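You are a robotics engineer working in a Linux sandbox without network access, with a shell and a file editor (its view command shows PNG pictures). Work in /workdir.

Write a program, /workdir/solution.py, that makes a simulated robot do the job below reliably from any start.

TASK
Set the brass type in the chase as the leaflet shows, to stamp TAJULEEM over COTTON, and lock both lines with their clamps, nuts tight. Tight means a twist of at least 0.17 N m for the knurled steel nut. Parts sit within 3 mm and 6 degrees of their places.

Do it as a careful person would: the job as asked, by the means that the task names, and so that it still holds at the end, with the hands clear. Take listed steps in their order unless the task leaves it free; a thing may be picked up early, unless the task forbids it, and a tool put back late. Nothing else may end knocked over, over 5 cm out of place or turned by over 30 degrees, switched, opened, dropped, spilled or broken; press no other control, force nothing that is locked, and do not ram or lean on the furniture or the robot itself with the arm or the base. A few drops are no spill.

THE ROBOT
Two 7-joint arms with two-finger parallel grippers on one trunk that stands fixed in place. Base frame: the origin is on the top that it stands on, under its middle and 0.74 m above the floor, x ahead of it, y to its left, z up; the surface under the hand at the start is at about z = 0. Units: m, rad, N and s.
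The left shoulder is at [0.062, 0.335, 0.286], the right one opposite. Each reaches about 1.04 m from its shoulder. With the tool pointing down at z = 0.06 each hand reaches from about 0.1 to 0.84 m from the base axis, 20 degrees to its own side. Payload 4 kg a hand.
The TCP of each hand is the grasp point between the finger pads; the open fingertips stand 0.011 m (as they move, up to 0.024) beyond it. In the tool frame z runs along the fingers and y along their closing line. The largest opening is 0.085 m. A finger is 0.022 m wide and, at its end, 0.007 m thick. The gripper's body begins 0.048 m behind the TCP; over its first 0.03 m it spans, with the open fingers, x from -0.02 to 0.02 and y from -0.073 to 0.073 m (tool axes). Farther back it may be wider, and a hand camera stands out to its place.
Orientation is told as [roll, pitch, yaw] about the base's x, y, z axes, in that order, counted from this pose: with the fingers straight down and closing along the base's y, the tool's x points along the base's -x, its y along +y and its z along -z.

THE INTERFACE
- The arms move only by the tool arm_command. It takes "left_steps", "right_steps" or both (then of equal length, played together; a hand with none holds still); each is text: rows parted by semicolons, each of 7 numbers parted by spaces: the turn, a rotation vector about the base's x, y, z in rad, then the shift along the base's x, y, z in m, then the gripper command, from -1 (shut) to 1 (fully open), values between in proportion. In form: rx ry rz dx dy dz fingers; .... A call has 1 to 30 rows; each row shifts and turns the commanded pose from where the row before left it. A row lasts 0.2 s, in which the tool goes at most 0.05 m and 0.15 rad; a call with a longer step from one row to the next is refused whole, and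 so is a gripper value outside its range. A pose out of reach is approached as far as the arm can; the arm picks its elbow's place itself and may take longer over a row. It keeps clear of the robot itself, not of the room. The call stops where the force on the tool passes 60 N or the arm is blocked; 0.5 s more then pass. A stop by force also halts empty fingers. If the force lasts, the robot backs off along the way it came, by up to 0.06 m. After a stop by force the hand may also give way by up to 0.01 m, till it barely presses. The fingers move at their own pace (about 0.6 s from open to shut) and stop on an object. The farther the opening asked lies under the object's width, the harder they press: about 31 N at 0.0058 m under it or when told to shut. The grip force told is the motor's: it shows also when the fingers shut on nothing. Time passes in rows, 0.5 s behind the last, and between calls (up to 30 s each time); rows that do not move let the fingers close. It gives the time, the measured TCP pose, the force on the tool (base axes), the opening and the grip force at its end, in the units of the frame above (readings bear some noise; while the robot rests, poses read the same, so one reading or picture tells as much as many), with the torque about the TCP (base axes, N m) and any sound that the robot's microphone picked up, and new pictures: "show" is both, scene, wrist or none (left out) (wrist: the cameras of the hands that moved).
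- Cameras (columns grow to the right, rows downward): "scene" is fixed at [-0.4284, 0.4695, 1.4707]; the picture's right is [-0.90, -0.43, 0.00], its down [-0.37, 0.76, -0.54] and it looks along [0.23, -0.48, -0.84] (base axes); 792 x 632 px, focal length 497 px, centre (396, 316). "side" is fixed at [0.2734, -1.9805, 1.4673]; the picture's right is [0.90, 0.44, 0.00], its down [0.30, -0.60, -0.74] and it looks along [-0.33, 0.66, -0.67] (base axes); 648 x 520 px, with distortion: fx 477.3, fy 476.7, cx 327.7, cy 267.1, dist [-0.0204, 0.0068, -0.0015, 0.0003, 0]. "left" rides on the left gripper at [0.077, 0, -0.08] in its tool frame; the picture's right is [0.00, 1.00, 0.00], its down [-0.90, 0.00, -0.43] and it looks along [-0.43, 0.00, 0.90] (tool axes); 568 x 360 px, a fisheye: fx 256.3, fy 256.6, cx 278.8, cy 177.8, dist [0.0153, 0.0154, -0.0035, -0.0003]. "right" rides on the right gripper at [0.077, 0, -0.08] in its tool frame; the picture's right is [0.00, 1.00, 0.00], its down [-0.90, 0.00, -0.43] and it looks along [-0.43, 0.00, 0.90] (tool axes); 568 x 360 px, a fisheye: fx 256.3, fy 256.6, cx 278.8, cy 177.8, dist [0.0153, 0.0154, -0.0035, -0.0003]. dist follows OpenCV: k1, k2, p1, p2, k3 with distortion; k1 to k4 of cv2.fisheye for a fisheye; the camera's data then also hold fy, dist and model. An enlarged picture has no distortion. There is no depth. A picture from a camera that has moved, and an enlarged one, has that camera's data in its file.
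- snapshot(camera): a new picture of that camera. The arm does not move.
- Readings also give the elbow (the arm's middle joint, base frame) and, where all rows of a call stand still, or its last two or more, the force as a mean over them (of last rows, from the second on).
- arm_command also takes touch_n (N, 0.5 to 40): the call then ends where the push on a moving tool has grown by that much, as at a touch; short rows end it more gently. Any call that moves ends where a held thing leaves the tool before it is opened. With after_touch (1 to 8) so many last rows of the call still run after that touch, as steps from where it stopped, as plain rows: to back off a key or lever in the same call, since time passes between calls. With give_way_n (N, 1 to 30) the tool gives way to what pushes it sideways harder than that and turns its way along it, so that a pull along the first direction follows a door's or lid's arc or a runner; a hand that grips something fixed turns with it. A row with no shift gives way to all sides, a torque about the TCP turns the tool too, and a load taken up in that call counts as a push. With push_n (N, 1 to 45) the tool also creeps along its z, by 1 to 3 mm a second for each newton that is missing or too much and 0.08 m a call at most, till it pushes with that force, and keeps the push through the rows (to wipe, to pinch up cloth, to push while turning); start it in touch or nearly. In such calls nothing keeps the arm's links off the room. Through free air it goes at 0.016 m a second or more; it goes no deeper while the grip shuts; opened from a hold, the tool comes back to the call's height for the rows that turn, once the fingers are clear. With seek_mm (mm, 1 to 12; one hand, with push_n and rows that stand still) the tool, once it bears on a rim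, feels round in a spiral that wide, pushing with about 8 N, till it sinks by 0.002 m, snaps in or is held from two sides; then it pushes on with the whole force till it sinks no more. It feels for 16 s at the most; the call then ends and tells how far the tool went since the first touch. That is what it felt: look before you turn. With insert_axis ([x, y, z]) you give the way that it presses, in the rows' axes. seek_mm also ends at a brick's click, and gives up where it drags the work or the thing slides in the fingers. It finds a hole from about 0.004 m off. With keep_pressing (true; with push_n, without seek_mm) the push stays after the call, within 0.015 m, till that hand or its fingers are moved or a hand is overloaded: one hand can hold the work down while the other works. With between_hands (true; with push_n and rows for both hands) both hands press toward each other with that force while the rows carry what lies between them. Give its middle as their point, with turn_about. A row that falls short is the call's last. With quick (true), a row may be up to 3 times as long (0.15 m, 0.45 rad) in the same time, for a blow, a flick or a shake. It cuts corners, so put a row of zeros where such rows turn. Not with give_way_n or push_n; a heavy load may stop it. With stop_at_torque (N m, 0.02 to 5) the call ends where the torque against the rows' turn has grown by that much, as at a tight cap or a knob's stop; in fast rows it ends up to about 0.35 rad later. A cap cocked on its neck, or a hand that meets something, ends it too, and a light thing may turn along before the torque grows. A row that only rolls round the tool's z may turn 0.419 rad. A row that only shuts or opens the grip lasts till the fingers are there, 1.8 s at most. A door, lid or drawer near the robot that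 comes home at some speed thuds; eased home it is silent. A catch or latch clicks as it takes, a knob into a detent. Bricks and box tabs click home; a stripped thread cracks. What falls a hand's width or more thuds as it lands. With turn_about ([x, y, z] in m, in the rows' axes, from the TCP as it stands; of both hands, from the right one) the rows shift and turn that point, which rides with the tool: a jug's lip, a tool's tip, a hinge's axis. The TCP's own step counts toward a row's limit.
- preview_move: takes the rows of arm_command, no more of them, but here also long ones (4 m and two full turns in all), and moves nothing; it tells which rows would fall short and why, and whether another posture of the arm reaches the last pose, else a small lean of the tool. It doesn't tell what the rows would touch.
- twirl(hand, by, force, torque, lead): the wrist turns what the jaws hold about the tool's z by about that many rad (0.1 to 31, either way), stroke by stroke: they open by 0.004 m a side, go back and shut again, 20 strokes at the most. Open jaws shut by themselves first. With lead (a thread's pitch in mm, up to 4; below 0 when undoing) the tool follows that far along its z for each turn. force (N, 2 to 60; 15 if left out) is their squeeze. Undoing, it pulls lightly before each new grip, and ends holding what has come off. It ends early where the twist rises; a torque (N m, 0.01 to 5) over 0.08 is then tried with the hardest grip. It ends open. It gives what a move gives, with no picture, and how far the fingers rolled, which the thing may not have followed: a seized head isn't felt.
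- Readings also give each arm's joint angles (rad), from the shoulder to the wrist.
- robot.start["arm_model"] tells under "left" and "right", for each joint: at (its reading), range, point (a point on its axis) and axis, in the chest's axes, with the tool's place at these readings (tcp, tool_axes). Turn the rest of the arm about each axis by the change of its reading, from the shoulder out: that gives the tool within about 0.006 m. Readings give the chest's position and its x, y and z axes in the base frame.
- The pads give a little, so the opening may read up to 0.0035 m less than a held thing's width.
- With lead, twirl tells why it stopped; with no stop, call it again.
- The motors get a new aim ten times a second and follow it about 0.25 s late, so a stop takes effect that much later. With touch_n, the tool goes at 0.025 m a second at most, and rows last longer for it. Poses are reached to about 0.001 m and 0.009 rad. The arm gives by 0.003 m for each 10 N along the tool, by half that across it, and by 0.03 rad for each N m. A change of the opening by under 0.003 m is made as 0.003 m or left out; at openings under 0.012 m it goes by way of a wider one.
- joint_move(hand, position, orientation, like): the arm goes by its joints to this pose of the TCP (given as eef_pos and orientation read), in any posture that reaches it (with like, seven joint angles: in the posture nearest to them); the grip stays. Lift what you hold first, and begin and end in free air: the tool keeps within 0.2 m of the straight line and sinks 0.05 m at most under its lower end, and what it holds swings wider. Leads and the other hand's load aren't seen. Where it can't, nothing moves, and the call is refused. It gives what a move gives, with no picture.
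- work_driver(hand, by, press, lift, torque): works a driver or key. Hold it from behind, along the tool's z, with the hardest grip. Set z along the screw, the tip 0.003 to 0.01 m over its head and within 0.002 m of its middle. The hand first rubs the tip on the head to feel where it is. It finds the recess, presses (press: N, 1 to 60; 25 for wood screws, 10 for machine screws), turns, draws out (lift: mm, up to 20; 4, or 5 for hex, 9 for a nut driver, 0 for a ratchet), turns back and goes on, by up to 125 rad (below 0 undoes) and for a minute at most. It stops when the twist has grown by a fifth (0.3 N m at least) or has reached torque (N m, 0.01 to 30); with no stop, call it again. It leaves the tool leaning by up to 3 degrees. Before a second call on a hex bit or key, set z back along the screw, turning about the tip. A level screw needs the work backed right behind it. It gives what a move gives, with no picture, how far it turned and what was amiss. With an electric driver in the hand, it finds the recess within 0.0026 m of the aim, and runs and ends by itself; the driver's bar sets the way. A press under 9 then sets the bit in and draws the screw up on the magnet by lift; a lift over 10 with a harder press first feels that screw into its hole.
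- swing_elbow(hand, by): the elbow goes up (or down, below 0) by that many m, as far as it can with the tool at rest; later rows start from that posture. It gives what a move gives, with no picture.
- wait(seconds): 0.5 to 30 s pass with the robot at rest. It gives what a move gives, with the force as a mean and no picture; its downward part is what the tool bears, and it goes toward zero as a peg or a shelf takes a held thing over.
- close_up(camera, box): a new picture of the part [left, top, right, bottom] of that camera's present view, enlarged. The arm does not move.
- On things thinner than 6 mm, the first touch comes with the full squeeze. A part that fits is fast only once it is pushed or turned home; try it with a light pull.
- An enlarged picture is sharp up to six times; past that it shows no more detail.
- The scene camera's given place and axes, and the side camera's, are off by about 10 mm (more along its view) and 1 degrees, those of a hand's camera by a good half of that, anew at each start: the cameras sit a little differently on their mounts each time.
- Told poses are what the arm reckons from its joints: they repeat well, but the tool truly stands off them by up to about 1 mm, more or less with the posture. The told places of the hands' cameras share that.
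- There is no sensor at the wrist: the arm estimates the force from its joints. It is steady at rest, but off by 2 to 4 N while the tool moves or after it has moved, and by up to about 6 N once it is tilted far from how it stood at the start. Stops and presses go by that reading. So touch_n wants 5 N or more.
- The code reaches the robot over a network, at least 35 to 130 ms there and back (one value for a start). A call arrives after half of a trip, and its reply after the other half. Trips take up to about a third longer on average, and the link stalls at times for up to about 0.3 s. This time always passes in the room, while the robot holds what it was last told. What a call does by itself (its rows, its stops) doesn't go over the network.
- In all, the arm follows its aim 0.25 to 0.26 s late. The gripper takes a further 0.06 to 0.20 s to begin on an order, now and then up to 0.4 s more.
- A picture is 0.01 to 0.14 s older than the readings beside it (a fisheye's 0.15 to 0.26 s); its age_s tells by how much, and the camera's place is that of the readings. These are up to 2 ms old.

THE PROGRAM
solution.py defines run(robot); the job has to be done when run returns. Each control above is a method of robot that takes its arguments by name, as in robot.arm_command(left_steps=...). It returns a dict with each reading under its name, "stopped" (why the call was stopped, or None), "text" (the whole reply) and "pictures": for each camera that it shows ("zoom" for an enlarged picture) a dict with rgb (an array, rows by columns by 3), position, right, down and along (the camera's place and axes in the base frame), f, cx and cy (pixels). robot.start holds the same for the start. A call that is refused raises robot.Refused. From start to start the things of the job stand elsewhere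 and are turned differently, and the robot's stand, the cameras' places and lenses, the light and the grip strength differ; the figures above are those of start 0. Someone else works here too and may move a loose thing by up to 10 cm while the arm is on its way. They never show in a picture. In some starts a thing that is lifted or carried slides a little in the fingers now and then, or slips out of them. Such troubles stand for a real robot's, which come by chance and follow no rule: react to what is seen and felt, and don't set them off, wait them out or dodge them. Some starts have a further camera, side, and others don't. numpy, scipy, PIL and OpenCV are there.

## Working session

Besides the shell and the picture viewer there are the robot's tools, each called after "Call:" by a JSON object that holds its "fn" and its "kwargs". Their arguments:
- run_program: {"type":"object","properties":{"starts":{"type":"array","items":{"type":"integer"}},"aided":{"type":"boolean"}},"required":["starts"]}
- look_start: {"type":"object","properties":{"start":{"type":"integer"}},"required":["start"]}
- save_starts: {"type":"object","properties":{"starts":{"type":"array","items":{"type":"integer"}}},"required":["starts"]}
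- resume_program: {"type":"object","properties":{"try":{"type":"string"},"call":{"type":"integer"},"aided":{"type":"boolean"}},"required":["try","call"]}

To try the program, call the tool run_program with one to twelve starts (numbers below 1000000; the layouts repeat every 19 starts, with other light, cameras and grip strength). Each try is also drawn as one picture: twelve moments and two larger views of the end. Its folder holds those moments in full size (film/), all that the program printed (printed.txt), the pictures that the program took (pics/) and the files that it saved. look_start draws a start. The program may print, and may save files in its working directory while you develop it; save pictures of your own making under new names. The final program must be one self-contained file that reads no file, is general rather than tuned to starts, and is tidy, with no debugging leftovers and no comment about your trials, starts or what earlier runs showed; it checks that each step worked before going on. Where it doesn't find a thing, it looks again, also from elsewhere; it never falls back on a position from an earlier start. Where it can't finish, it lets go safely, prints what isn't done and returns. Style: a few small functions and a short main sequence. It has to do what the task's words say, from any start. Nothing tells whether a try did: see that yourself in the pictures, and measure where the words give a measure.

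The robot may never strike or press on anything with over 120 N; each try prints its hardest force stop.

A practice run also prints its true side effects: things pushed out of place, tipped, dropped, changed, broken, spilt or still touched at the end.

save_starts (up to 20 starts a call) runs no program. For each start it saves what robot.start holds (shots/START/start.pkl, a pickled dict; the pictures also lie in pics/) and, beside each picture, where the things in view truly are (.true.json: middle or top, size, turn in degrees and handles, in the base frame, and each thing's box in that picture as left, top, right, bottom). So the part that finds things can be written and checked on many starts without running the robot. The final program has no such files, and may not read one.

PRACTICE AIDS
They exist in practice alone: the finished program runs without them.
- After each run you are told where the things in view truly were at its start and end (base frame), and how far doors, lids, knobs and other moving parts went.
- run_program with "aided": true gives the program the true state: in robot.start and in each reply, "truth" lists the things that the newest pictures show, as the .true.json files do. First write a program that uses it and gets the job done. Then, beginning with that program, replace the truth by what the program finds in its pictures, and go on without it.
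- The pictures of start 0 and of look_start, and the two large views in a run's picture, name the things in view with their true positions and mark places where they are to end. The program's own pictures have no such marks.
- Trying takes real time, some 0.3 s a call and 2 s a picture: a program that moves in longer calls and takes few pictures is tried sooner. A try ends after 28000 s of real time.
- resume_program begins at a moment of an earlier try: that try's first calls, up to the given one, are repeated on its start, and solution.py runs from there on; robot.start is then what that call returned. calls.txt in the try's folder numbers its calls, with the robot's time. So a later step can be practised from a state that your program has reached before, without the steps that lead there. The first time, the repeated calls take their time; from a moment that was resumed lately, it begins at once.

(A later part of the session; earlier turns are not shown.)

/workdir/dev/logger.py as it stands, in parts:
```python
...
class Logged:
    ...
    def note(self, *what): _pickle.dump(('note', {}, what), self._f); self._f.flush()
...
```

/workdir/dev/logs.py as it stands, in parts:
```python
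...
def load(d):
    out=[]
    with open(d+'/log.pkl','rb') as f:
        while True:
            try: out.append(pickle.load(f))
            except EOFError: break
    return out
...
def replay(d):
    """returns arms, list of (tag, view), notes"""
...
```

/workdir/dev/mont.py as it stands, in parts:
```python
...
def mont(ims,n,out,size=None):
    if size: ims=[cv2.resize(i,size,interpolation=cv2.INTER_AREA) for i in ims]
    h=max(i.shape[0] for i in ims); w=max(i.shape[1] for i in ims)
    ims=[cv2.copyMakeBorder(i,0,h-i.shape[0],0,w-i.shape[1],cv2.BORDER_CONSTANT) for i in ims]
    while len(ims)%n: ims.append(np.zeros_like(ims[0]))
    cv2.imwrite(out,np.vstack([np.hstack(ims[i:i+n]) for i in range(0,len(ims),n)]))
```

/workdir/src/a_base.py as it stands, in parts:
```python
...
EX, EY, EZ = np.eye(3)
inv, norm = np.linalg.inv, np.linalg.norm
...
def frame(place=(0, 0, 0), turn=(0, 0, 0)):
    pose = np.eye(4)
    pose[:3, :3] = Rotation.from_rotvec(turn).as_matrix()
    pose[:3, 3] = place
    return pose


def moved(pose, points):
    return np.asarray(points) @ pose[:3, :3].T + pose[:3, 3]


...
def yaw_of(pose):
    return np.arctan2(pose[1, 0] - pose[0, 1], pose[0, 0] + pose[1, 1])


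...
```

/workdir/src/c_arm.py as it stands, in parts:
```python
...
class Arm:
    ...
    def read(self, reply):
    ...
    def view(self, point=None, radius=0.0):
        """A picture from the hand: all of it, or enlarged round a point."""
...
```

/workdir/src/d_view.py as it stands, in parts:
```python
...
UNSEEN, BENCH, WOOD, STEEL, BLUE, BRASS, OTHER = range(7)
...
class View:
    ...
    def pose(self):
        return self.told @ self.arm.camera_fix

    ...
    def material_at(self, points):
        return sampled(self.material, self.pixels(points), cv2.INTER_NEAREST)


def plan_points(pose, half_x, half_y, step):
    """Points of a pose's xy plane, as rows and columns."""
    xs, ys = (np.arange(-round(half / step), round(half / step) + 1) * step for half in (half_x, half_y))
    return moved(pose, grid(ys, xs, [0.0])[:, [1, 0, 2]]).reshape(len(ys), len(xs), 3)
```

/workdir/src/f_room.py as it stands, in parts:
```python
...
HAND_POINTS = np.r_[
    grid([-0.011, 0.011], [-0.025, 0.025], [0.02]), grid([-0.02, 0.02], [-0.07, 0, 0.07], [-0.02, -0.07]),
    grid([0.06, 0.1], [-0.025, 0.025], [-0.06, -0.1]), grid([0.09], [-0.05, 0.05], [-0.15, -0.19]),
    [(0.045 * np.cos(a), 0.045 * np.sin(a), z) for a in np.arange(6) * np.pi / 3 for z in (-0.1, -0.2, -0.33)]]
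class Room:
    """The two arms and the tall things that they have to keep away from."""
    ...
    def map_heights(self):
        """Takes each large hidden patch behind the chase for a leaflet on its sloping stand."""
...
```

```bash
cd /workdir && cat src/a_base.py src/b_shapes.py src/c_arm.py
```

```text
"""Sets two lines of brass type in a chase and locks them with clamps and nuts."""
import itertools

import cv2
import numpy as np
from scipy.optimize import least_squares
from scipy.spatial.transform import Rotation, Slerp

MM = 0.001
EX, EY, EZ = np.eye(3)
inv, norm = np.linalg.inv, np.linalg.norm


class Trouble(Exception):
    """A step did not work out; the message says how."""


# ---------------------------------------------------------------- geometry

def frame(place=(0, 0, 0), turn=(0, 0, 0)):
    pose = np.eye(4)
    pose[:3, :3] = Rotation.from_rotvec(turn).as_matrix()
    pose[:3, 3] = place
    return pose


def moved(pose, points):
    return np.asarray(points) @ pose[:3, :3].T + pose[:3, 3]


def turn_of(pose):
    return Rotation.from_matrix(pose[:3, :3]).as_rotvec()


def yaw_of(pose):
    return np.arctan2(pose[1, 0] - pose[0, 1], pose[0, 0] + pose[1, 1])


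def wrapped(angle):
    return (angle + np.pi) % (2 * np.pi) - np.pi


def near(pose, other, distance, angle):
    between = inv(pose) @ other
    return norm(between[:3, 3]) < distance and norm(turn_of(between)) < angle


def grid(*axes):
    return np.stack(np.meshgrid(*axes, indexing='ij'), -1).reshape(-1, len(axes))


def crosses(start, ends, boxes):
    """Tells for each end whether the line to it passes through one of the boxes."""
    t = (boxes[:, :, None] - start) / (ends - start + 1e-12)
    enter, leave = t.min(1).max(-1), t.max(1).min(-1)
    return ((enter < leave) & (enter < 1) & (leave > 0)).any(0)


DOWN = frame(turn=np.pi * EY)


# ---------------------------------------------------------------- shapes

class Shape:
    """A thing's solid blocks and the edges that show on it, given in mm."""

    def __init__(self, blocks, lines, step=1.5):
        self.blocks = np.array(blocks, float) * MM
        self.low, self.high = self.blocks[:, 0].min(0), self.blocks[:, 1].max(0)
        self.middle, self.size = (self.low + self.high) / 2, self.high - self.low
        points, tangents = [], []
        for a, b in np.array([pair for line in lines for pair in zip(line, line[1:])], float):
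            count = max(int(norm(b - a) / step), 1)
            points += [a + (b - a) * (i + 0.5) / count for i in range(count)]
            tangents += [(b - a) / norm(b - a)] * count
        self.points, self.tangents = np.array(points) * MM, np.array(tangents)


def loop(corners, z):
    return [(x, y, z) for x, y in [*corners, corners[0]]]


def circle(x, y, z, radius, count=24):
    return loop([(x + radius * np.cos(a), y + radius * np.sin(a)) for a in np.arange(count) * 2 * np.pi / count], z)


def block_lines(low, high):
    corners = [(low[0], low[1]), (high[0], low[1]), (high[0], high[1]), (low[0], high[1])]
    return [loop(corners, low[2]), loop(corners, high[2])] + [[(*c, low[2]), (*c, high[2])] for c in corners]


# ---------------------------------------------------------------- arms

UPPER_ARM, FOREARM, HAND = 0.42, 0.314, 0.31
LENS = np.array([0.077, 0, -0.08])
WIDEST = 0.085


def tip_reach(opening):
    """How far the fingertips stand beyond the TCP."""
    return np.interp(opening, [0.021, 0.03, 0.042, 0.06, WIDEST], [0.0243, 0.0236, 0.0223, 0.0188, 0.0107])


def finger_boxes(opening):
    y, z = opening / 2, tip_reach(opening)
    side = np.array([[[-0.011, y, z - 0.04], [0.011, y + 0.008, z]],
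                     [[-0.018, y + 0.004, -0.06], [0.018, max(y + 0.03, 0.06), z - 0.036]]])
    return np.concatenate([side, np.sort(side * [1, -1, 1], axis=1)])


def lean_and_yaw(pose):
    axis = np.cross(-EZ, pose[:3, 2])
    lean = axis / (norm(axis) + 1e-12) * np.arccos(np.clip(-pose[2, 2], -1, 1))
    return lean, yaw_of(frame(turn=-lean) @ pose @ DOWN)


class Arm:
    def __init__(self, robot, name):
        self.robot, self.name = robot, name
        model = robot.start['arm_model'][name]
        self.shoulder = np.add(robot.start['chest position'], model['point'][1])
        self.roll_sign = -np.sign(np.dot(model['axis'][6], model['tool_axes'][2]))
        self.camera_fix = np.eye(4)
        self.grip, self.parked = WIDEST, False
        self.read(robot.start)

    def read(self, reply):
        name = self.name
        turn = Rotation.from_euler('xyz', reply[name + '_orientation']).as_rotvec()
        self.pose = frame(reply[name + '_eef_pos'], turn) @ DOWN
        self.opening = reply[name + '_grip_width']
        self.force = np.array(reply[name + '_contact_force'])
        self.roll = self.roll_sign * reply[name + '_joint angles'][6]
        return reply

    def posture(self, poses):
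        """Stretch of the arm, bend of the wrist and roll of the hand, with the elbow up."""
        z, y = poses[..., :3, 2], poses[..., :3, 1]
        out = poses[..., :3, 3] - HAND * z - self.shoulder
        stretch, radius = norm(out, axis=-1), norm(out[..., :2], axis=-1)
        cosine = (stretch ** 2 + FOREARM ** 2 - UPPER_ARM ** 2) / (2 * stretch * FOREARM)
        slope = np.arctan2(out[..., 2], radius) - np.arccos(np.clip(cosine, -1, 1))
        forearm = out * [1, 1, 0] * (np.cos(slope) / radius)[..., None] + np.sin(slope)[..., None] * EZ
        hinge = np.cross(z, forearm)
        bend = np.arccos(np.clip((z * forearm).sum(-1), -1, 1))
        return stretch, bend, np.arctan2((np.cross(y, hinge) * z).sum(-1), (y * hinge).sum(-1))

    def strain(self, poses):
        """Near 0 for easy poses, 1 and more for poses out of reach."""
        stretch, bend, roll = self.posture(poses)
        return np.max([np.abs((stretch - 0.487) / 0.225) ** 6, np.abs((bend - 1.1) / 0.88) ** 6,
                       np.abs(roll / 3.0) ** 8], axis=0)

    def way(self, start, goal, winding=0):
        """Poses from start to goal that keep the wrist away from the shoulder."""
        s = np.linspace(0, 1, 80)[:, None]
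        (lean0, yaw0), (lean1, yaw1) = lean_and_yaw(start), lean_and_yaw(goal)
        yaw = yaw0 + s * (wrapped(yaw1 - yaw0) + 2 * np.pi * winding)
        poses = np.tile(DOWN, (len(s), 1, 1))
        turns = Rotation.from_rotvec(lean0 + s * (lean1 - lean0)) * Rotation.from_rotvec(yaw * EZ)
        poses[:, :3, :3] = turns.as_matrix() @ DOWN[:3, :3]
        line = start[:3, 3] + s * (goal[:3, 3] - start[:3, 3])
        out = (line - HAND * poses[:, :3, 2] - self.shoulder) * [1, 1, 0]
        radius = norm(out, axis=1, keepdims=True)
        least = radius[0] + s * (radius[-1] - radius[0])
        poses[:, :3, 3] = line + out * np.maximum(np.minimum(least, 0.29) / radius - 1, 0)
        return poses

    def wound_way(self, start, goal, roll):
        """The way to goal on which the last joint stays clear of its ends, and its strain."""
        best = None
        for winding in (0, -1, 1):
            poses = self.way(start, goal, winding)
            rolls = np.unwrap(self.posture(poses)[2])
            rolls += 2 * np.pi * np.round((roll - rolls[0]) / (2 * np.pi))
            if best is None or abs(rolls[-1]) < best[0]:
                best = abs(rolls[-1]), poses
        return best[1]

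    def rows(self, poses, pace):
        """Cuts a path that begins at the present pose into rows that the arm accepts."""
        poses = np.concatenate([[self.pose], poses])
        turns = Rotation.from_matrix(poses[:, :3, :3])
        steps = np.c_[(turns[1:] * turns[:-1].inv()).as_rotvec(), np.diff(poses[:, :3, 3], axis=0)]
        length = np.maximum(norm(steps[:, :3], axis=1) / 0.135, norm(steps[:, 3:], axis=1) / pace)
        along = np.r_[0, np.cumsum(length + 1e-9)]
        cuts = np.linspace(0, along[-1], int(along[-1]) + 2)
        places = np.array([np.interp(cuts, along, p) for p in poses[:, :3, 3].T]).T
        turns = Slerp(along, turns)(cuts)
        return np.c_[(turns[1:] * turns[:-1].inv()).as_rotvec(), np.diff(places, axis=0)]

    def text(self, rows):
        fingers = np.clip(2 * self.grip / WIDEST - 1, -1, 1)
        return {self.name + '_steps': ';'.join(' '.join(f'{v:.5f}' for v in (*row, fingers)) for row in rows)}

    def follow(self, poses, pace=0.045, rest=1, **options):
        """Moves along the poses; tells why it stopped short, if it did."""
        rows = np.r_[self.rows(poses, pace), np.zeros((rest, 6))]
        for first in range(0, len(rows), 30):
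            reply = self.read(self.robot.arm_command(**self.text(rows[first:first + 30]), **options))
            if reply['stopped']:
                return reply['stopped']
        return None

        self.grip = opening
        self.read(self.robot.arm_command(**self.text(np.zeros((1, 6)))))

    def view(self, point=None, radius=0.0):
        """A picture from the hand: all of it, or enlarged round a point."""
        if point is None:
            return View(self, self.robot.snapshot(camera=self.name)['pictures'][self.name])
        lens = self.robot.start['pictures'][self.name]
        start = Rotation.from_euler('xyz', self.robot.start[self.name + '_orientation']).as_rotvec()
        mount = inv(frame(self.robot.start[self.name + '_eef_pos'], start) @ DOWN) @ camera_pose(lens)
        local = moved(inv(self.pose @ mount @ self.camera_fix), point)
        middle, half = lens_pixels(lens, local), max(lens['f'] * np.arctan(radius / norm(local)), 30)
        size = lens['rgb'].shape[1::-1]
        low, high = np.clip(middle - half, 0, np.subtract(size, 40)), np.clip(middle + half, 40, size)
        reply = self.robot.close_up(camera=self.name, box=[int(v) for v in (*low, *high)])
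        return View(self, reply['pictures']['zoom'])
```

```bash
cd /workdir && cat src/d_view.py src/e_fit.py src/f_room.py
```

```text
# ---------------------------------------------------------------- pictures

UNSEEN, BENCH, WOOD, STEEL, BLUE, BRASS, OTHER = range(7)
# Log ratios of red and of blue to green, counted from those of the bench.
TINTS = [(BENCH, 0, 0), (STEEL, 0.14, 0.12), (STEEL, 0.13, 0.22), (BLUE, -0.08, 0.43),
         (WOOD, 0.32, -0.08), (WOOD, 0.37, -0.19), (WOOD, 0.43, -0.33),
         (BRASS, 0.23, -0.24), (BRASS, 0.2, -0.5), (BRASS, 0.3, -0.55), (BRASS, 0.3, -0.85), (BRASS, 0.6, -1.1),
         (OTHER, 0.8, 0.05), (OTHER, 0.47, -0.56), (OTHER, 0.21, 0.02)]


def camera_pose(picture):
    pose = frame(picture['position'])
    pose[:3, :3] = Rotation.from_matrix(np.c_[picture['right'], picture['down'], picture['along']]).as_matrix()
    return pose


def lens_pixels(picture, local):
    """Where points, given in the camera's frame, show in the picture."""
    if picture.get('model') == 'fisheye':
        side = np.hypot(local[..., :1], local[..., 1:2]) + 1e-9
        angle = np.arctan2(side, local[..., 2:])
        scale = angle * (1 + sum(k * angle ** (2 * i + 2) for i, k in enumerate(picture['dist']))) / side
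    else:
        scale = 1 / np.maximum(local[..., 2:], 1e-4)
    return local[..., :2] * scale * [picture['f'], picture.get('fy', picture['f'])] + [picture['cx'], picture['cy']]


def sampled(image, pixels, mode=cv2.INTER_LINEAR):
    flat = np.clip(pixels.reshape(-1, 2), -9, 9999).astype(np.float32)
    padded = np.resize(flat, (len(flat) // 1024 + 1, 1024, 2))
    values = cv2.remap(image, padded, None, mode).reshape(-1, *image.shape[2:])
    return values[:len(flat)].reshape(pixels.shape[:-1] + image.shape[2:])


class View:
    def __init__(self, arm, picture):
        self.arm, self.picture, self.told = arm, picture, camera_pose(picture)
        self.tool, self.fingers = arm.pose, finger_boxes(arm.opening)
        rgb = cv2.GaussianBlur(picture['rgb'].astype(np.float32), (0, 0), 0.8)
        self.image = np.log(rgb + 10)
        red, green, blue = cv2.split(self.image)
        greenish = (green - red > 0.08) & (green - blue > -0.03) & (green > 3.7)
        if greenish.mean() > 0.03:
            arm.bench_colour = np.median(self.image[greenish], axis=0)
        red, green, blue = cv2.split(self.image - getattr(arm, 'bench_colour', np.float32([4.5, 4.8, 4.6])))
        self.light, self.red, self.blue = green, red - green, blue - green
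        nearest = np.argmin([(self.red - r) ** 2 + (self.blue - b) ** 2 for _, r, b in TINTS], axis=0)
        self.material = np.uint8([material for material, _, _ in TINTS])[nearest]

    @property
    def pose(self):
        return self.told @ self.arm.camera_fix

    def pixels(self, points):
        return lens_pixels(self.picture, moved(inv(self.pose), points))

    def at(self, image, points):
        return sampled(image, self.pixels(points))

    def material_at(self, points):
        return sampled(self.material, self.pixels(points), cv2.INTER_NEAREST)


def plan_points(pose, half_x, half_y, step):
    """Points of a pose's xy plane, as rows and columns."""
    xs, ys = (np.arange(-round(half / step), round(half / step) + 1) * step for half in (half_x, half_y))
    return moved(pose, grid(ys, xs, [0.0])[:, [1, 0, 2]]).reshape(len(ys), len(xs), 3)


# ---------------------------------------------------------------- fitting shapes to pictures

def showing(view, pose, shape, covers=()):
    """Which of a shape's edge points the view can see."""
    eye, points = view.pose[:3, 3], moved(pose, shape.points)
    size = view.image.shape[1::-1]
    seen = (np.abs(view.pixels(points) - np.divide(size, 2)) < np.divide(size, 2) - 8).all(1)
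    inner = shape.blocks + np.array([[1], [-1]]) * 0.15 * MM
    for place, blocks in [(pose, inner), (view.tool, view.fingers), *covers]:
        seen &= ~crosses(moved(inv(place), eye), moved(inv(place), points), blocks)
    return seen


def edge_marks(view, pose, shape, blur, covers=()):
    """For each visible edge point, the nearest edge in the picture and how distinct it is."""
    seen = showing(view, pose, shape, covers)
    points = moved(pose, shape.points[seen])
    pixels = view.pixels(points)
    along = view.pixels(points + MM * shape.tangents[seen] @ pose[:3, :3].T) - pixels
    along /= norm(along, axis=1, keepdims=True) + 1e-9
    across = along[:, ::-1] * [1, -1]
    scale = view.picture['f'] / moved(inv(view.pose), points)[:, 2]
    width = np.maximum(blur * scale, 1.0)
    steps = np.linspace(-2.5, 2.5, 17)
    line = pixels[:, None] + across[:, None] * (width[:, None] * steps)[..., None]
    profile = sum(sampled(view.image, line + along[:, None] * k) for k in (-1.5, 0, 1.5)) / 3
    steps = (steps[1:] + steps[:-1]) / 2
    energy = (np.diff(profile, axis=1) ** 2).sum(-1) * np.exp(-steps ** 2 / 2)
    total = energy.sum(1) + 1e-9
    target = pixels + across * (width * (energy @ steps) / total)[:, None]
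    return shape.points[seen], across / scale[:, None], target, total / (total + 0.002)


def align(shape, views, placed, spread, blurs, covers=()):
    """Finds the numbers x for which the shape's edges meet those in the views.

    placed(x, view) gives the shape's pose as that view reckons it; spread is the size that x may have.
    """
    x = np.zeros(len(spread))
    for blur in np.multiply(blurs, MM):
        marks = [edge_marks(view, placed(x, view), shape, blur, covers) for view in views]

        def misses(y):
            return np.concatenate([((view.pixels(moved(placed(y, view), points)) - target) * across).sum(1) / blur
                                   for view, (points, across, target, _) in zip(views, marks)])

        trust = np.concatenate([mark[3] for mark in marks])
        miss = misses(x)
        slope = np.array([misses(x + 1e-3 * step) - miss for step in np.diag(spread)]).T / 1e-3
        step = np.zeros(len(x))
        for _ in range(4):
            weighed = slope.T * trust / (1 + (2 * (miss + slope @ step)) ** 2)
            step = -np.linalg.solve(weighed @ slope + np.eye(len(x)), weighed @ miss + x / spread)
        x = x + step * spread
    return x


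# ---------------------------------------------------------------- getting about

SWEEP = 0.062    # fingertips clear all that lies on the bench at this height of the TCP
LOOK = 0.17      # distance of a close look
HAND_POINTS = np.r_[
    grid([-0.011, 0.011], [-0.025, 0.025], [0.02]), grid([-0.02, 0.02], [-0.07, 0, 0.07], [-0.02, -0.07]),
    grid([0.06, 0.1], [-0.025, 0.025], [-0.06, -0.1]), grid([0.09], [-0.05, 0.05], [-0.15, -0.19]),
    [(0.045 * np.cos(a), 0.045 * np.sin(a), z) for a in np.arange(6) * np.pi / 3 for z in (-0.1, -0.2, -0.33)]]


class Room:
    """The two arms and the tall things that they have to keep away from."""
    STEP, HALF_X, HALF_Y = 0.005, 0.8, 0.6

    def __init__(self, robot):
        self.robot = robot
        self.arms = [Arm(robot, name) for name in ('left', 'right')]
        self.middle, self.heights, self.wide_views = None, None, []

    def map_heights(self):
        """Takes each large hidden patch behind the chase for a leaflet on its sloping stand."""
        points = plan_points(self.middle, self.HALF_X, self.HALF_Y, self.STEP)
        open_ = np.any([np.isin(view.material_at(points), (BENCH, WOOD)) for view in self.wide_views], axis=0)
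        hidden = np.uint8(~open_ & (moved(inv(self.middle), points)[..., 1] > 0.06))
        hidden = cv2.morphologyEx(hidden, cv2.MORPH_OPEN, np.ones((11, 11)))
        run = np.zeros(hidden.shape, np.float32)
        for row in range(1, len(run)):
            run[row] = np.maximum(run[row - 1] + self.STEP * hidden[row], 0)
        self.heights = cv2.dilate(np.minimum(1.75 * run, 0.3), np.ones((3, 9)))

    def clearance(self, poses):
        """How far the hand is, in each pose, from the leaflets, the robot's columns and the bench's ends."""
        points = np.einsum('nij,kj->nki', poses[:, :3, :3], HAND_POINTS) + poses[:, None, :3, 3]
        local = moved(inv(self.middle), points)
        tall = sampled(self.heights, (local[..., :2] + [self.HALF_X, self.HALF_Y]) / self.STEP)
        gaps = [np.where(tall > 0, (points[..., 2] - tall) / 2, 1), local[..., 0] + 0.6, 0.38 - local[..., 1],
                points[..., 0] + 0.1, norm(points[..., :2], axis=-1) - np.where(points[..., 2] < 0.15, 0.065, 0.045)]
        gaps += [norm(points[..., :2] - arm.shoulder[:2], axis=-1) - 0.055 for arm in self.arms]
        return np.min(gaps, axis=(0, 2))

    def effort(self, arm, poses):
        """What it costs to bring the hand to each pose; 9 and more where it can't be done."""
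        strain, gap = arm.strain(poses), self.clearance(poses)
        turn = np.arccos(np.clip((np.einsum('nij,ij->n', poses[:, :3, :3], arm.pose[:3, :3]) - 1) / 2, -1, 1))
        return (0.5 * np.minimum(strain, 1) + 9 * (strain > 1) + 9 * (gap < 0.004) + 15 * np.maximum(0.03 - gap, 0)
                + np.arccos(np.clip(-poses[:, 2, 2], -1, 1)) + (0.4 if arm.parked else 0.07 * turn))

    def route(self, arm, goal):
        """The lowest path to the goal that is clear and in reach, or None."""
        for height, inward in itertools.product((SWEEP + 0.02, 0.15, 0.23, 0.33), (0, 0.1)):
            above = [pose.copy() for pose in (arm.pose, goal)]
            for pose in above:
                if pose[2, 3] < height:
                    toward = (arm.shoulder - pose[:3, 3]) * [1, 1, 0]
                    pose[:3, 3] += inward * toward / norm(toward) + (height - pose[2, 3]) * EZ
            path = np.concatenate([arm.way(arm.pose, above[0]), arm.wound_way(*above, arm.roll), arm.way(above[1], goal)])
            gap, stretch = self.clearance(path), arm.posture(path)[0]
            if gap.min() > min(0.015, gap[0] - 0.002, gap[-1] - 0.002) and stretch.max() < 0.722:
                return path
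        return None

    def park(self, arm):
        goal = frame(arm.shoulder * [1, 1, 0] + [0.5, 0, 0.66], -0.8 * EY) @ frame(turn=np.pi * EZ) @ DOWN
        path = self.route(arm, goal)
        if path is None or arm.follow(path, rest=0):
            raise Trouble(f'the {arm.name} arm could not get out of the way')
        arm.parked = True

    def travel(self, arm, goal):
        """Brings one hand to a pose in free air, after parking the other; tells whether it got there."""
        path = self.route(arm, goal)
        if path is None:
            return False
        for other in self.arms:
            if other is not arm and not other.parked:
                self.park(other)
        arm.parked = False
        if arm.follow(path, rest=2):
            return False
        if not near(arm.pose, goal, 1.2 * MM, 0.012) and near(arm.pose, goal, 0.02, 0.2):
            arm.follow([goal], rest=2)
        return near(arm.pose, goal, 2.5 * MM, 0.025)

    def look(self, point, distance, radius, cost, arms=None):
        """An enlarged picture of a point; cost(rays, poses) rates the lines of sight."""
        poses = LOOKING.copy()
        rays = np.einsum('nij,nj->ni', poses[:, :3, :3], SIGHTS)
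        poses[:, :3, 3] = point - distance * rays - poses[:, :3, :3] @ LENS
        lowest = (poses[:, 2, :3] @ HAND_POINTS.T).min(1) + poses[:, 2, 3]
        arms = arms or self.arms
        costs = np.array([self.effort(arm, poses) + cost(rays, poses) + 9 * (lowest < 0.05) for arm in arms])
        for _ in range(6):
            which, best = np.unravel_index(costs.argmin(), costs.shape)
            if costs[which, best] < 9 and self.travel(arms[which], poses[best]):
                return arms[which].view(point, radius)
            costs[which, norm(poses[:, :3, 3] - poses[best, :3, 3], axis=1) < 0.05] = 99
        return None


def looking_poses():
    """Turns of the tool, each with a line of sight in the tool's frame that passes above the fingers."""
    leans = [(0, 0, 0)] + [(size * np.cos(a), size * np.sin(a), 0) for size in (0.3, 0.6) for a in np.arange(8) * np.pi / 4]
    turns = [frame(turn=lean) @ frame(turn=yaw * EZ) @ DOWN for lean in leans for yaw in np.arange(12) * np.pi / 6]
    sights = np.array([(0, 0, 1), (-0.22, 0, 1), (-0.47, 0, 1), (-0.2, 0.45, 1), (-0.2, -0.45, 1)])
    sights /= norm(sights, axis=1, keepdims=True)
    return np.repeat(turns, len(sights), axis=0), np.tile(sights, (len(turns), 1))


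LOOKING, SIGHTS = looking_poses()


def along(direction, weight=2.0):
    return lambda rays, poses: weight * norm(rays - np.divide(direction, norm(direction)), axis=1)
```

```bash
cd /workdir && cat dev/build.sh dev/logger.py dev/logs.py dev/collect.py dev/t3.py dev/t6.py dev/mont.py dev/lt.py
```

```text
#!/bin/bash
# usage: build.sh [tail]  -> core.py (clean) and solution.py (clean + dev tail)
cd /workdir
cat src/*.py > dev/core.py
if [ -n "$1" ]; then cat dev/core.py dev/logger.py dev/$1 > solution.py; else cp dev/core.py solution.py; fi
python3 -m py_compile solution.py && wc -l dev/core.py


import pickle as _pickle, time as _time
class Logged:
    """dev only: records every call and reply"""
    def __init__(self, robot):
        self._r = robot; self.start = robot.start; self.Refused = robot.Refused
        self._f = open('log.pkl', 'wb'); self.n = 0; self.truth = robot.start.get('truth')
        self._put('start', {}, robot.start)
    def _put(self, name, kw, reply):
        if isinstance(reply, dict):
            reply = dict(reply)
            reply['pictures'] = {c: {**p, 'rgb': cv2.imencode('.png', p['rgb'])[1]} for c, p in reply.get('pictures', {}).items()}
        _pickle.dump((name, kw, reply), self._f); self._f.flush()
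    def note(self, *what): _pickle.dump(('note', {}, what), self._f); self._f.flush()
    def __getattr__(self, name):
        def call(**kw):
            self.n += 1
            try: reply = getattr(self._r, name)(**kw)
            except self.Refused as e:
                self._put(name, kw, str(e)); raise
            self._put(name, kw, reply); self.last = reply
            if reply.get('truth'): self.truth = reply['truth']
            return reply
        return call
import pickle,cv2,types,numpy as np,sys,glob,os
sys.path.insert(0,'/workdir/dev')
from mont import mont
import core
from core import *
def load(d):
    out=[]
    with open(d+'/log.pkl','rb') as f:
        while True:
            try: out.append(pickle.load(f))
            except EOFError: break
    return out
def dec(p): return {**p,'rgb':cv2.imdecode(p['rgb'],-1)} if p['rgb'].ndim<3 else p
def replay(d):
    """returns arms, list of (tag, view), notes"""
    L=load(d); s=L[0][2]; s['pictures']={c:dec(p) for c,p in s['pictures'].items()}
    rb=types.SimpleNamespace(start=s); arms={h:Arm(rb,h) for h in('left','right')}
    views=[['start',View(arms[h],s['pictures'][h])] for h in arms]; notes=[]
    for n,(name,kw,r) in enumerate(L[1:]):
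        if name=='note':
            notes.append(r)
            if isinstance(r[0],str) and views[-1][0] is None: views[-1][0]=r[0]; views[-1][1].note=r
        elif isinstance(r,dict):
            if 'left_eef_pos' in r:
                for a in arms.values(): a.read(r)
            if name in('close_up','snapshot') and kw['camera'] in arms:
                v=View(arms[kw['camera']],dec(list(r['pictures'].values())[0])); v.truth=r.get('truth'); views.append([None,v])
    return arms,views,notes
def bgr(v): return v.picture['rgb'][:,:,::-1].copy()


def chase_guess(view):
    points = plan_points(frame([0.4, 0, 0.017]), 0.5, 0.8, 2 * MM)
    red, blue = view.at(view.red, points), view.at(view.blue, points)
    grey = ((red > 0.08) & (blue > 0.12) & (blue - red < 0.4)).astype(np.uint8)
    grey = cv2.morphologyEx(cv2.morphologyEx(grey, cv2.MORPH_CLOSE, np.ones((3, 3))), cv2.MORPH_OPEN, np.ones((15, 15)))
    for c in cv2.findContours(grey, cv2.RETR_EXTERNAL, cv2.CHAIN_APPROX_SIMPLE)[0]:
        (x, y), (w, h), angle = cv2.minAreaRect(c)
        if abs(max(w, h) - 98) < 12 and abs(min(w, h) - 49) < 8:
            pose = frame(points[round(y), round(x)] * [1, 1, 0], np.radians(angle + 90 * (h > w)) * EZ)
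            ring = moved(pose, grid([-.08, -.04, 0, .04, .08], [-.068, .068], [0]))
            if (np.hypot(view.at(view.red, ring), view.at(view.blue, ring)) < 0.15).mean() > 0.5:
                return pose


def run(robot):
    robot = Logged(robot)
    room = Room(robot)
    room.wide_views = [View(a, robot.start['pictures'][a.name]) for a in room.arms]
    chase = [c for c in map(chase_guess, room.wide_views) if c is not None][0]
    if chase[0, 1] + chase[1, 1] < 0: chase = chase @ frame(turn=np.pi * EZ)
    robot.note('chase', chase); room.middle = chase; room.map_heights()
    truth = {tuple(t['centre']): t for t in robot.start['truth']}
    for arm in room.arms:
        az = np.arctan2(*(chase[:3, 3] - arm.shoulder)[1::-1])
        for rel, side, lean, dist in ((0.9, 0, 0, .19), (2.0, 1, 0, .27), (3.1, 0, .6, .24), (4.2, -1, 0, .22), (5.3, 0, .3, .2)):
            yaw = az + rel
            want = frame(turn=yaw * EZ) @ frame(turn=-lean * EY) @ DOWN
            ray = want[:3, :3] @ [-0.22, 0.45 * side, 1]
            cost = lambda rays, poses: along(ray)(rays, poses) + 2 * norm(poses[:, :3, :3] - want[:3, :3], axis=(1, 2))
            if room.look(moved(chase, [0, 0, .017]), dist, 0.125, cost, [arm]): robot.note('calib', arm.name)
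    survey = []
    for k, x in enumerate((0.39, 0.13, -0.13, -0.39)):
        for y in (-0.19, 0.07)[::(-1) ** k]:
            p = moved(chase, [x, y, 0]); p[0] = max(p[0], 0.14)
            v = room.look(p, 0.38, 0.18, along(-EZ))
            if v:
                robot.note('survey', v.arm.name); survey.append(v)
                truth.update({tuple(t['centre']): t for t in robot.truth})
                if y > 0: room.wide_views.append(v.arm.view()); robot.note('wide', v.arm.name); room.map_heights()
    robot.note('truth', list(truth.values()))
    targets = [(t['name'], np.array(t['centre']), t) for t in truth.values()]
    for v in survey:
        for mat, lo, hi in ((STEEL, 120, 700), (BLUE, 800, 1800)):
            P = plan_points(frame(moved(v.pose, [0, 0, 0]) * [1, 1, 0] + [0, 0, .012]), .3, .3, MM)
            m = v.material_at(P)
            n, lab, st, cen = cv2.connectedComponentsWithStats(cv2.morphologyEx(np.uint8(m == mat), cv2.MORPH_OPEN, np.ones((5, 5))))
            for i in range(1, n):
                if lo < st[i, 4] < hi:
                    ring = cv2.dilate(np.uint8(lab == i), np.ones((21, 21))) > cv2.dilate(np.uint8(lab == i), np.ones((9, 9)))
                    p = P[int(cen[i, 1]), int(cen[i, 0])]
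                    if np.isin(m[ring], (BENCH, WOOD)).mean() > .7 and min(norm(p - t[1]) for t in targets) > .025 and abs(moved(inv(chase), p)[0]) < .47:
                        targets.append(('steel' if mat == STEEL else 'blue', p, None))
    targets.sort(key=lambda t: t[1][1])
    for name, p, t in targets:
        v = room.look(p, LOOK, 0.04, along(-EZ))
        if not v: print('no look', name, p); continue
        robot.note('close', name, p, t)
        first = (p - v.pose[:3, 3]) / LOOK
        v = room.look(p, LOOK, 0.04, lambda rays, poses: 4 * np.abs(norm(rays - first, axis=1) - 0.46) + (1 + rays[:, 2]), [v.arm])
        if v: robot.note('close', name, p, t)
        if t and t['tilt'] > 45:
            for a in np.arange(4) * np.pi / 2:
                if room.look(p, LOOK, 0.04, along([np.cos(a), np.sin(a), -1.1], 4)): robot.note('side', name, p, t)
    print('calls', robot.n, len(targets))
import sys; sys.path.insert(0,'dev')
from logs import *
def chase_shape(L=99.5,W=50.5,H=17.5,C=26,G=10.8,ch=1.2,E=87.5,F=8,HE=16.3,SX=-74.5,SZ=29.5,SR=2.2):
    blocks=[[[-L,-W,0],[L,W,F]]]; lines=[]
    for y0,y1 in ((-W,-C-G),(G-C,C-G),(C+G,W)):
        blocks.append([[-L,y0,0],[L,y1,H-ch]])
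        lines+=[loop([(-L,y0+ch),(L,y0+ch),(L,y1-ch),(-L,y1-ch)],H)]+[[(-L,y,z),(L,y,z)] for y in (y0,y1) for z in (H-ch,F)]
    for y in (-C,C):
        for x0,x1 in ((-L,-E),(E,L)):
            blocks.append([[x0,y-G,0],[x1,y+G,HE]]); lines+=[[(x,y-G,z),(x,y+G,z)] for x in (x0,x1) for z in (HE,F)]
        lines.append(circle(SX,y,SZ,SR,8))
    lines.append(loop([(-L,-W),(L,-W),(L,W),(-L,W)],0))
    return Shape(blocks,lines,4)
def draw(v,pose,shape,k=2,covers=()):
    im=cv2.resize(bgr(v),None,fx=k,fy=k,interpolation=cv2.INTER_CUBIC)
    for p in v.pixels(moved(pose,shape.points[showing(v,pose,shape,covers)])): cv2.circle(im,tuple(int(round(c*16)) for c in (p+.5)*k-.5),10,(0,0,255),-1,cv2.LINE_AA,4)
    return im
def calibrate(arm,views,pose,shape):
    def placed(x,view): return view.pose@frame(x[:3],x[3:6])@inv(view.pose)@pose@frame([x[6],x[7],0],x[8]*EZ)
    x=align(shape,views,placed,[.005]*3+[.01]*3+[.01,.01,.05],[8,8,6,6,4,4,3,3,2,2,1.5,1,1,.6,.6,.4,.4,.3,.3])
    arm.camera_fix=arm.camera_fix@inv(frame(x[:3],x[3:6]))
    return pose@frame([x[6],x[7],0],x[8]*EZ),x
if __name__=='__main__':
  S=chase_shape(); ims=[]
  for d in sys.argv[1:]:
    arms,V,n=replay(d)
    for h,a in arms.items():
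        vs=[v for t,v in V if t=='calib' and v.arm is a]
        pose,x=calibrate(a,vs,n[0][1],S)
        print(d,h,(x[:3]*1000).round(1),np.degrees(x[3:6]).round(2),(pose[:2,3]*1000).round(2),np.degrees(yaw_of(pose)).round(2))
        for v in vs:
            y=align(S,[v],lambda x,v:pose@frame(x[:3],x[3]*EZ),[.003]*3+[.02],[1,1,.6,.4,.3,.3]); print('    ',(y[:3]*1000).round(2),np.degrees(y[3]).round(2),end='')
        print(); ims.append(draw(vs[0],pose,S,3)[350:1350])
  mont(ims[:2],1,'m1.png')
import sys; sys.path.insert(0,'dev')
from logs import *
PAL=np.uint8([(0,0,0),(60,110,60),(60,100,150),(200,200,200),(255,80,0),(0,230,255),(200,0,200)])
if __name__=='__main__':
  ims=[]
  for d in sys.argv[1:]:
    arms,V,n=replay(d)
    room=Room(arms['left'].robot); room.middle=n[0][1]
    for k in (2,99):
        room.wide_views=[v for t,v in V if t in('start','wide')][:k]; room.map_heights()
        P=plan_points(room.middle,.8,.6,.005); im=np.zeros(P.shape,'u1')
        for v in room.wide_views:
            m=v.material_at(P); w=(m>0)&((im.sum(-1)==0)|np.isin(m,(1,2))); im[w]=PAL[m][w]
        ims.append(np.hstack([im,cv2.applyColorMap(np.uint8(room.heights*800),2)])[::-1])
  mont(ims,2,'m1.png')
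import cv2,numpy as np,sys,glob
def mont(ims,n,out,size=None):
    if size: ims=[cv2.resize(i,size,interpolation=cv2.INTER_AREA) for i in ims]
    h=max(i.shape[0] for i in ims); w=max(i.shape[1] for i in ims)
    ims=[cv2.copyMakeBorder(i,0,h-i.shape[0],0,w-i.shape[1],cv2.BORDER_CONSTANT) for i in ims]
    while len(ims)%n: ims.append(np.zeros_like(ims[0]))
    cv2.imwrite(out,np.vstack([np.hstack(ims[i:i+n]) for i in range(0,len(ims),n)]))
import json,glob,sys
for i in sys.argv[1:]:
    th={}
    for f in glob.glob(f'shots/{i}/pics/*.true.json'):
        for t in json.load(open(f))['things']:
            th[(t['name'],tuple(t.get('centre',t.get('top',[]))))]=t
    print('---',i,len(th))
    for k in sorted(th):
        t=th[k]; print('  ',t['name'].replace('brass ',''),*[f"{b}" for a,b in t.items() if a not in('name','box')])
```

```bash
cd /workdir && python3 dev/t6.py runs/005_start1 runs/005_start3 runs/005_start7 && python3 -c "
import cv2; im=cv2.imread('m1.png'); print(im.shape)"
```

```text
(723, 1284, 3)
```

View /workdir/m1.png

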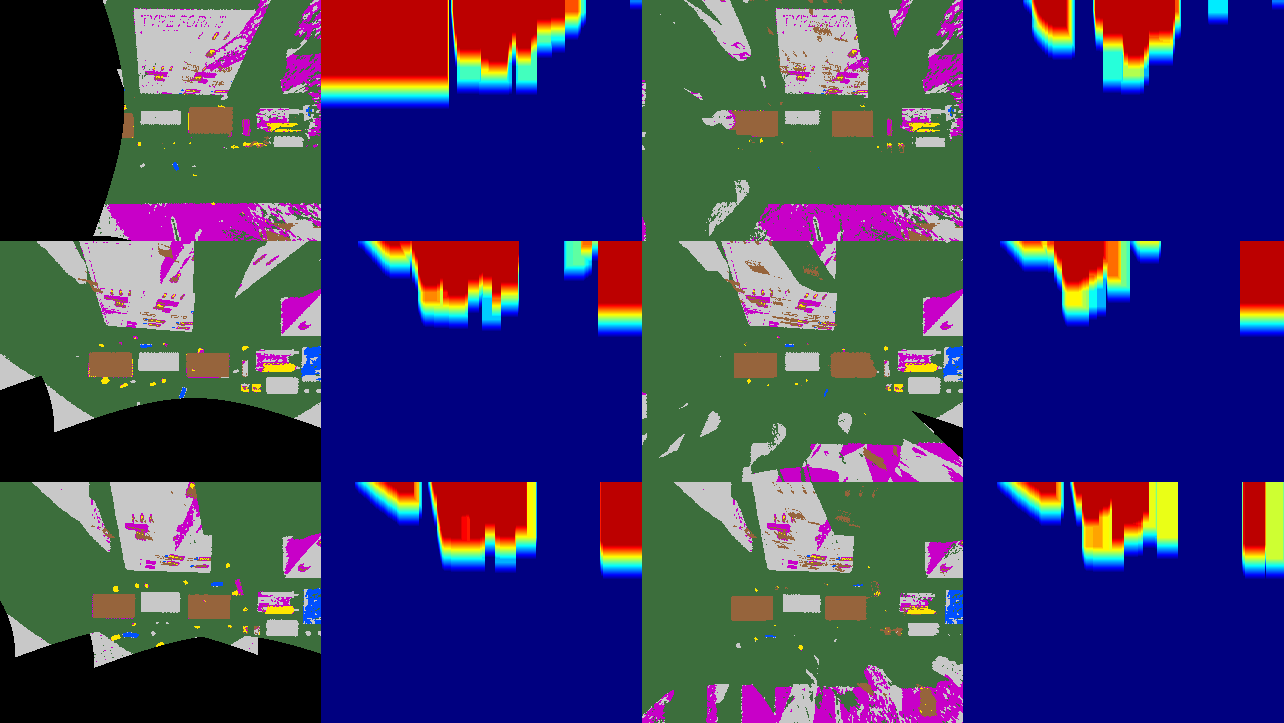

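View /workdir/start0/pics/000_scene.png

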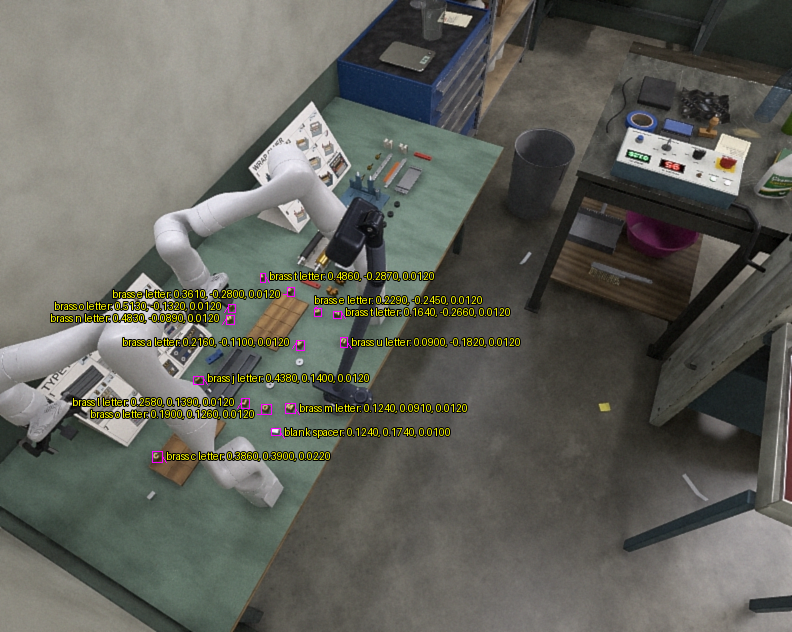

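```bash
cd /workdir && python3 - <<'EOF'
import re
s=open('src/f_room.py').read()
a=s.index('    STEP, HALF_X'); b=s.index('    def effort')
s=s[:a]+'''
    def __init__(self, robot):
        self.robot = robot
        self.arms = [Arm(robot, name) for name in ('left', 'right')]
        self.middle = self.leaflet = None

    def find_leaflet(self, views):
        """Finds the leaflet by its foot, a long straight border of the bench's green behind the chase."""
        step, best = 0.005, 0
        x, y = np.meshgrid(np.arange(-49, 50) * step, np.arange(-4, 5) * step)
        pattern = np.where(np.abs(x) < LEAFLET[0], np.sign(y), -1.0 * (y < 0.011)).astype(np.float32)
        for yaw in np.radians(np.arange(-16, 17, 2)):
            plane = self.middle @ frame([0, 0.16, 0], yaw * EZ)
            points = plan_points(plane, 0.55, 0.13, step)
            materials = np.array([view.material_at(points) for view in views])
            covered = np.where((materials == BENCH).any(0), -1, (materials != UNSEEN).any(0)).astype(np.float32)
            _, score, _, (column, row) = cv2.minMaxLoc(cv2.matchTemplate(covered, pattern, cv2.TM_CCORR))
            if score > best:
                best, self.leaflet = score, frame(points[row + 4, column + 49], yaw_of(plane) * EZ)
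        return best / np.abs(pattern).sum()

    def clearance(self, poses):
        """How far the hand is, in each pose, from the leaflet, the robot's columns and the work place's borders."""
        points = np.einsum('nij,kj->nki', poses[:, :3, :3], HAND_POINTS) + poses[:, None, :3, 3]
        x, y, z = np.moveaxis(moved(inv(self.middle), points), -1, 0)
        side, back, _ = np.moveaxis(moved(inv(self.leaflet), points), -1, 0)
        gaps = [np.max([np.abs(side) - LEAFLET[0], (z - LEAFLET[2] * back) / 2, z - LEAFLET[1]], axis=0),
                np.max([0.54 - x, (z - LEAFLET[2] * (y - 0.07)) / 2, z - LEAFLET[1]], axis=0),
                x + 0.6, 0.38 - y, points[..., 0] + 0.1,
                norm(points[..., :2], axis=-1) - np.where(z < 0.15, 0.065, 0.045)]
        gaps += [norm(points[..., :2] - arm.shoulder[:2], axis=-1) - 0.055 for arm in self.arms]
        return np.min(gaps, axis=(0, 2))

'''+s[b:]
s=s.replace("LOOK = 0.17 ","LEAFLET = 0.217, 0.29, 1.75    # half width, height and slope\nLOOK = 0.17 ")
open('src/f_room.py','w').write(s)
s=open('dev/collect.py').read()
s=s.replace("room.middle = chase; room.map_heights()","room.middle = chase; print('leaflet', room.find_leaflet(room.wide_views), moved(inv(chase), room.leaflet[:3, 3]).round(3))")
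s=s.replace("robot.note('wide', v.arm.name); room.map_heights()","robot.note('wide', v.arm.name); room.find_leaflet(room.wide_views)")
s=s.replace("    robot.note('truth', list","    print('leaflet', room.find_leaflet(room.wide_views), moved(inv(chase), room.leaflet[:3, 3]).round(3))\n    robot.note('truth', list")
open('dev/collect.py','w').write(s)
EOF
dev/build.sh collect.py
cat > dev/t6.py <<'EOF'
import sys; sys.path.insert(0,'dev')
from logs import *
PAL=np.uint8([(0,0,0),(60,110,60),(60,100,150),(200,200,200),(255,80,0),(0,230,255),(200,0,200)])
if __name__=='__main__':
  exec(open('dev/collect.py').read())
  ims=[]
  for i in range(10):
    s=pickle.load(open(f'shots/{i}/start.pkl','rb')); rb=types.SimpleNamespace(start=s)
    room=Room(rb); vs=[View(a,s['pictures'][a.name]) for a in room.arms]
    c=[c for c in map(chase_guess,vs) if c is not None][0]
    if c[0,1]+c[1,1]<0: c=c@frame(turn=np.pi*EZ)
    room.middle=c; sc=room.find_leaflet(vs); L=inv(c)@room.leaflet
    print(i,round(sc,2),L[:2,3].round(3),np.degrees(yaw_of(L)).round())
    P=plan_points(c,.8,.4,.005); im=np.zeros(P.shape,'u1')
    for v in vs:
        m=v.material_at(P); w=(m>0)&((im.sum(-1)==0)|np.isin(m,(1,))); im[w]=PAL[m][w]
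    a,b=(moved(L,[[-.217,0,0],[.217,0,0]])[:,:2]/.005+[160,80]).round().astype(int)
    cv2.line(im,tuple(a),tuple(b),(0,0,255),1); ims.append(im[::-1])
  mont(ims,4,'m1.png')
EOF
python3 dev/t6.py
```

```text
468 dev/core.py
0 0.98 [-0.11   0.146] 2.0
1 0.95 [0.114 0.131] -2.0
2 0.97 [0.055 0.147] 2.0
3 0.99 [-0.06   0.164] -4.0
4 0.96 [-0.029  0.181] -2.0
5 0.96 [0.005 0.16 ] -0.0
6 0.97 [-0.019  0.176] -4.0
7 0.98 [0.04  0.154] -2.0
8 0.99 [0.03 0.14] -0.0
9 0.96 [0.024 0.152] -6.0
```

View /workdir/m1.png

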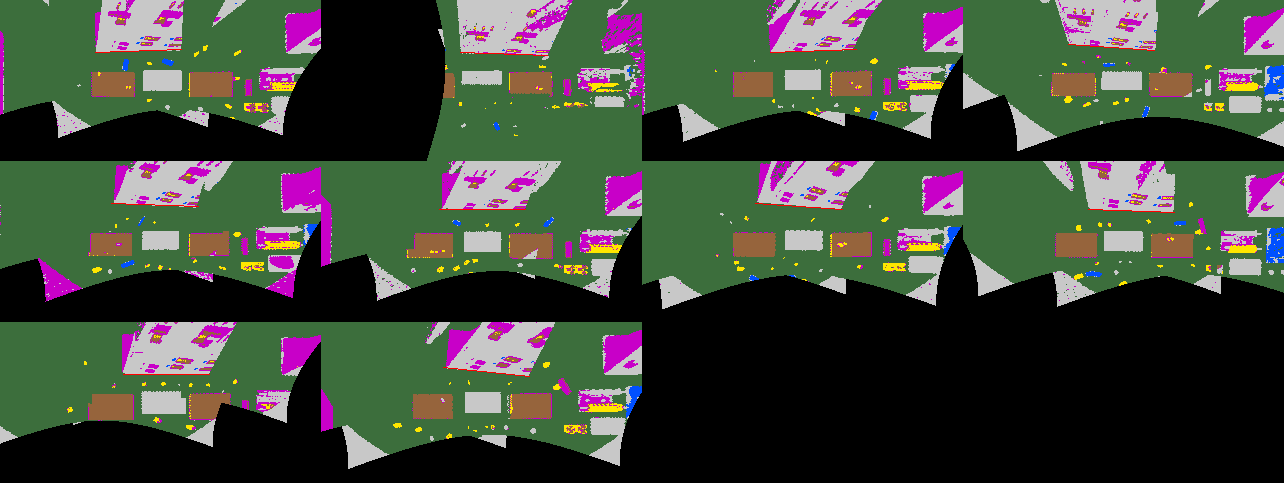

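```bash
cd /workdir && cat > dev/t7.py <<'EOF'
import sys; sys.path.insert(0,'dev')
from logs import *
for d in sys.argv[1:]:
    arms,V,n=replay(d)
    room=Room(arms['left'].robot); room.middle=c=n[0][1]
    for t,v in V:
        if t in('start','wide'):
            sc=room.find_leaflet([v]); L=inv(c)@room.leaflet
            print(d[-6:],t,round(sc,2),L[:2,3].round(3),np.degrees(yaw_of(L)).round(),'eye',moved(inv(c),v.pose[:3,3]).round(2))
EOF
python3 dev/t7.py runs/005_start{1,3,7}
```

```text
start1 start 0.99 [0.115 0.105] 0.0 eye [-0.07  0.08  0.42]
start1 start 0.89 [0.125 0.13 ] 0.0 eye [ 0.02 -0.35  0.36]
start1 wide 0.83 [0.112 0.101] 6.0 eye [0.38 0.03 0.38]
start1 wide 0.72 [0.009 0.12 ] -2.0 eye [0.13 0.07 0.38]
start1 wide 0.27 [-0.278  0.297] -16.0 eye [-0.13  0.07  0.38]
start1 wide 0.22 [-0.283  0.009] 10.0 eye [-0.39 -0.04  0.38]
start3 start 0.99 [-0.056  0.154] -4.0 eye [-0.16  0.11  0.39]
start3 start 0.99 [-0.06   0.164] -4.0 eye [ 0.17 -0.08  0.42]
start3 wide 0.98 [-0.065  0.165] -4.0 eye [0.39 0.07 0.38]
start3 wide 1.0 [-0.06   0.159] -4.0 eye [0.13 0.07 0.38]
start3 wide 0.46 [-0.075  0.135] -16.0 eye [-0.13  0.07  0.38]
start3 wide 0.9 [-0.025  0.166] -2.0 eye [-0.39  0.07  0.38]
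start7 start 0.99 [0.04  0.154] -2.0 eye [-0.1  -0.03  0.38]
start7 start 0.98 [0.035 0.154] -2.0 eye [ 0.34 -0.06  0.4 ]
start7 wide 0.78 [0.03  0.149] -2.0 eye [0.39 0.07 0.38]
start7 wide 0.44 [0.293 0.151] 6.0 eye [0.13 0.07 0.38]
start7 wide 0.95 [0.024 0.144] -2.0 eye [-0.13  0.07  0.38]
start7 wide 0.93 [0.004 0.14 ] -2.0 eye [-0.39  0.07  0.38]
```

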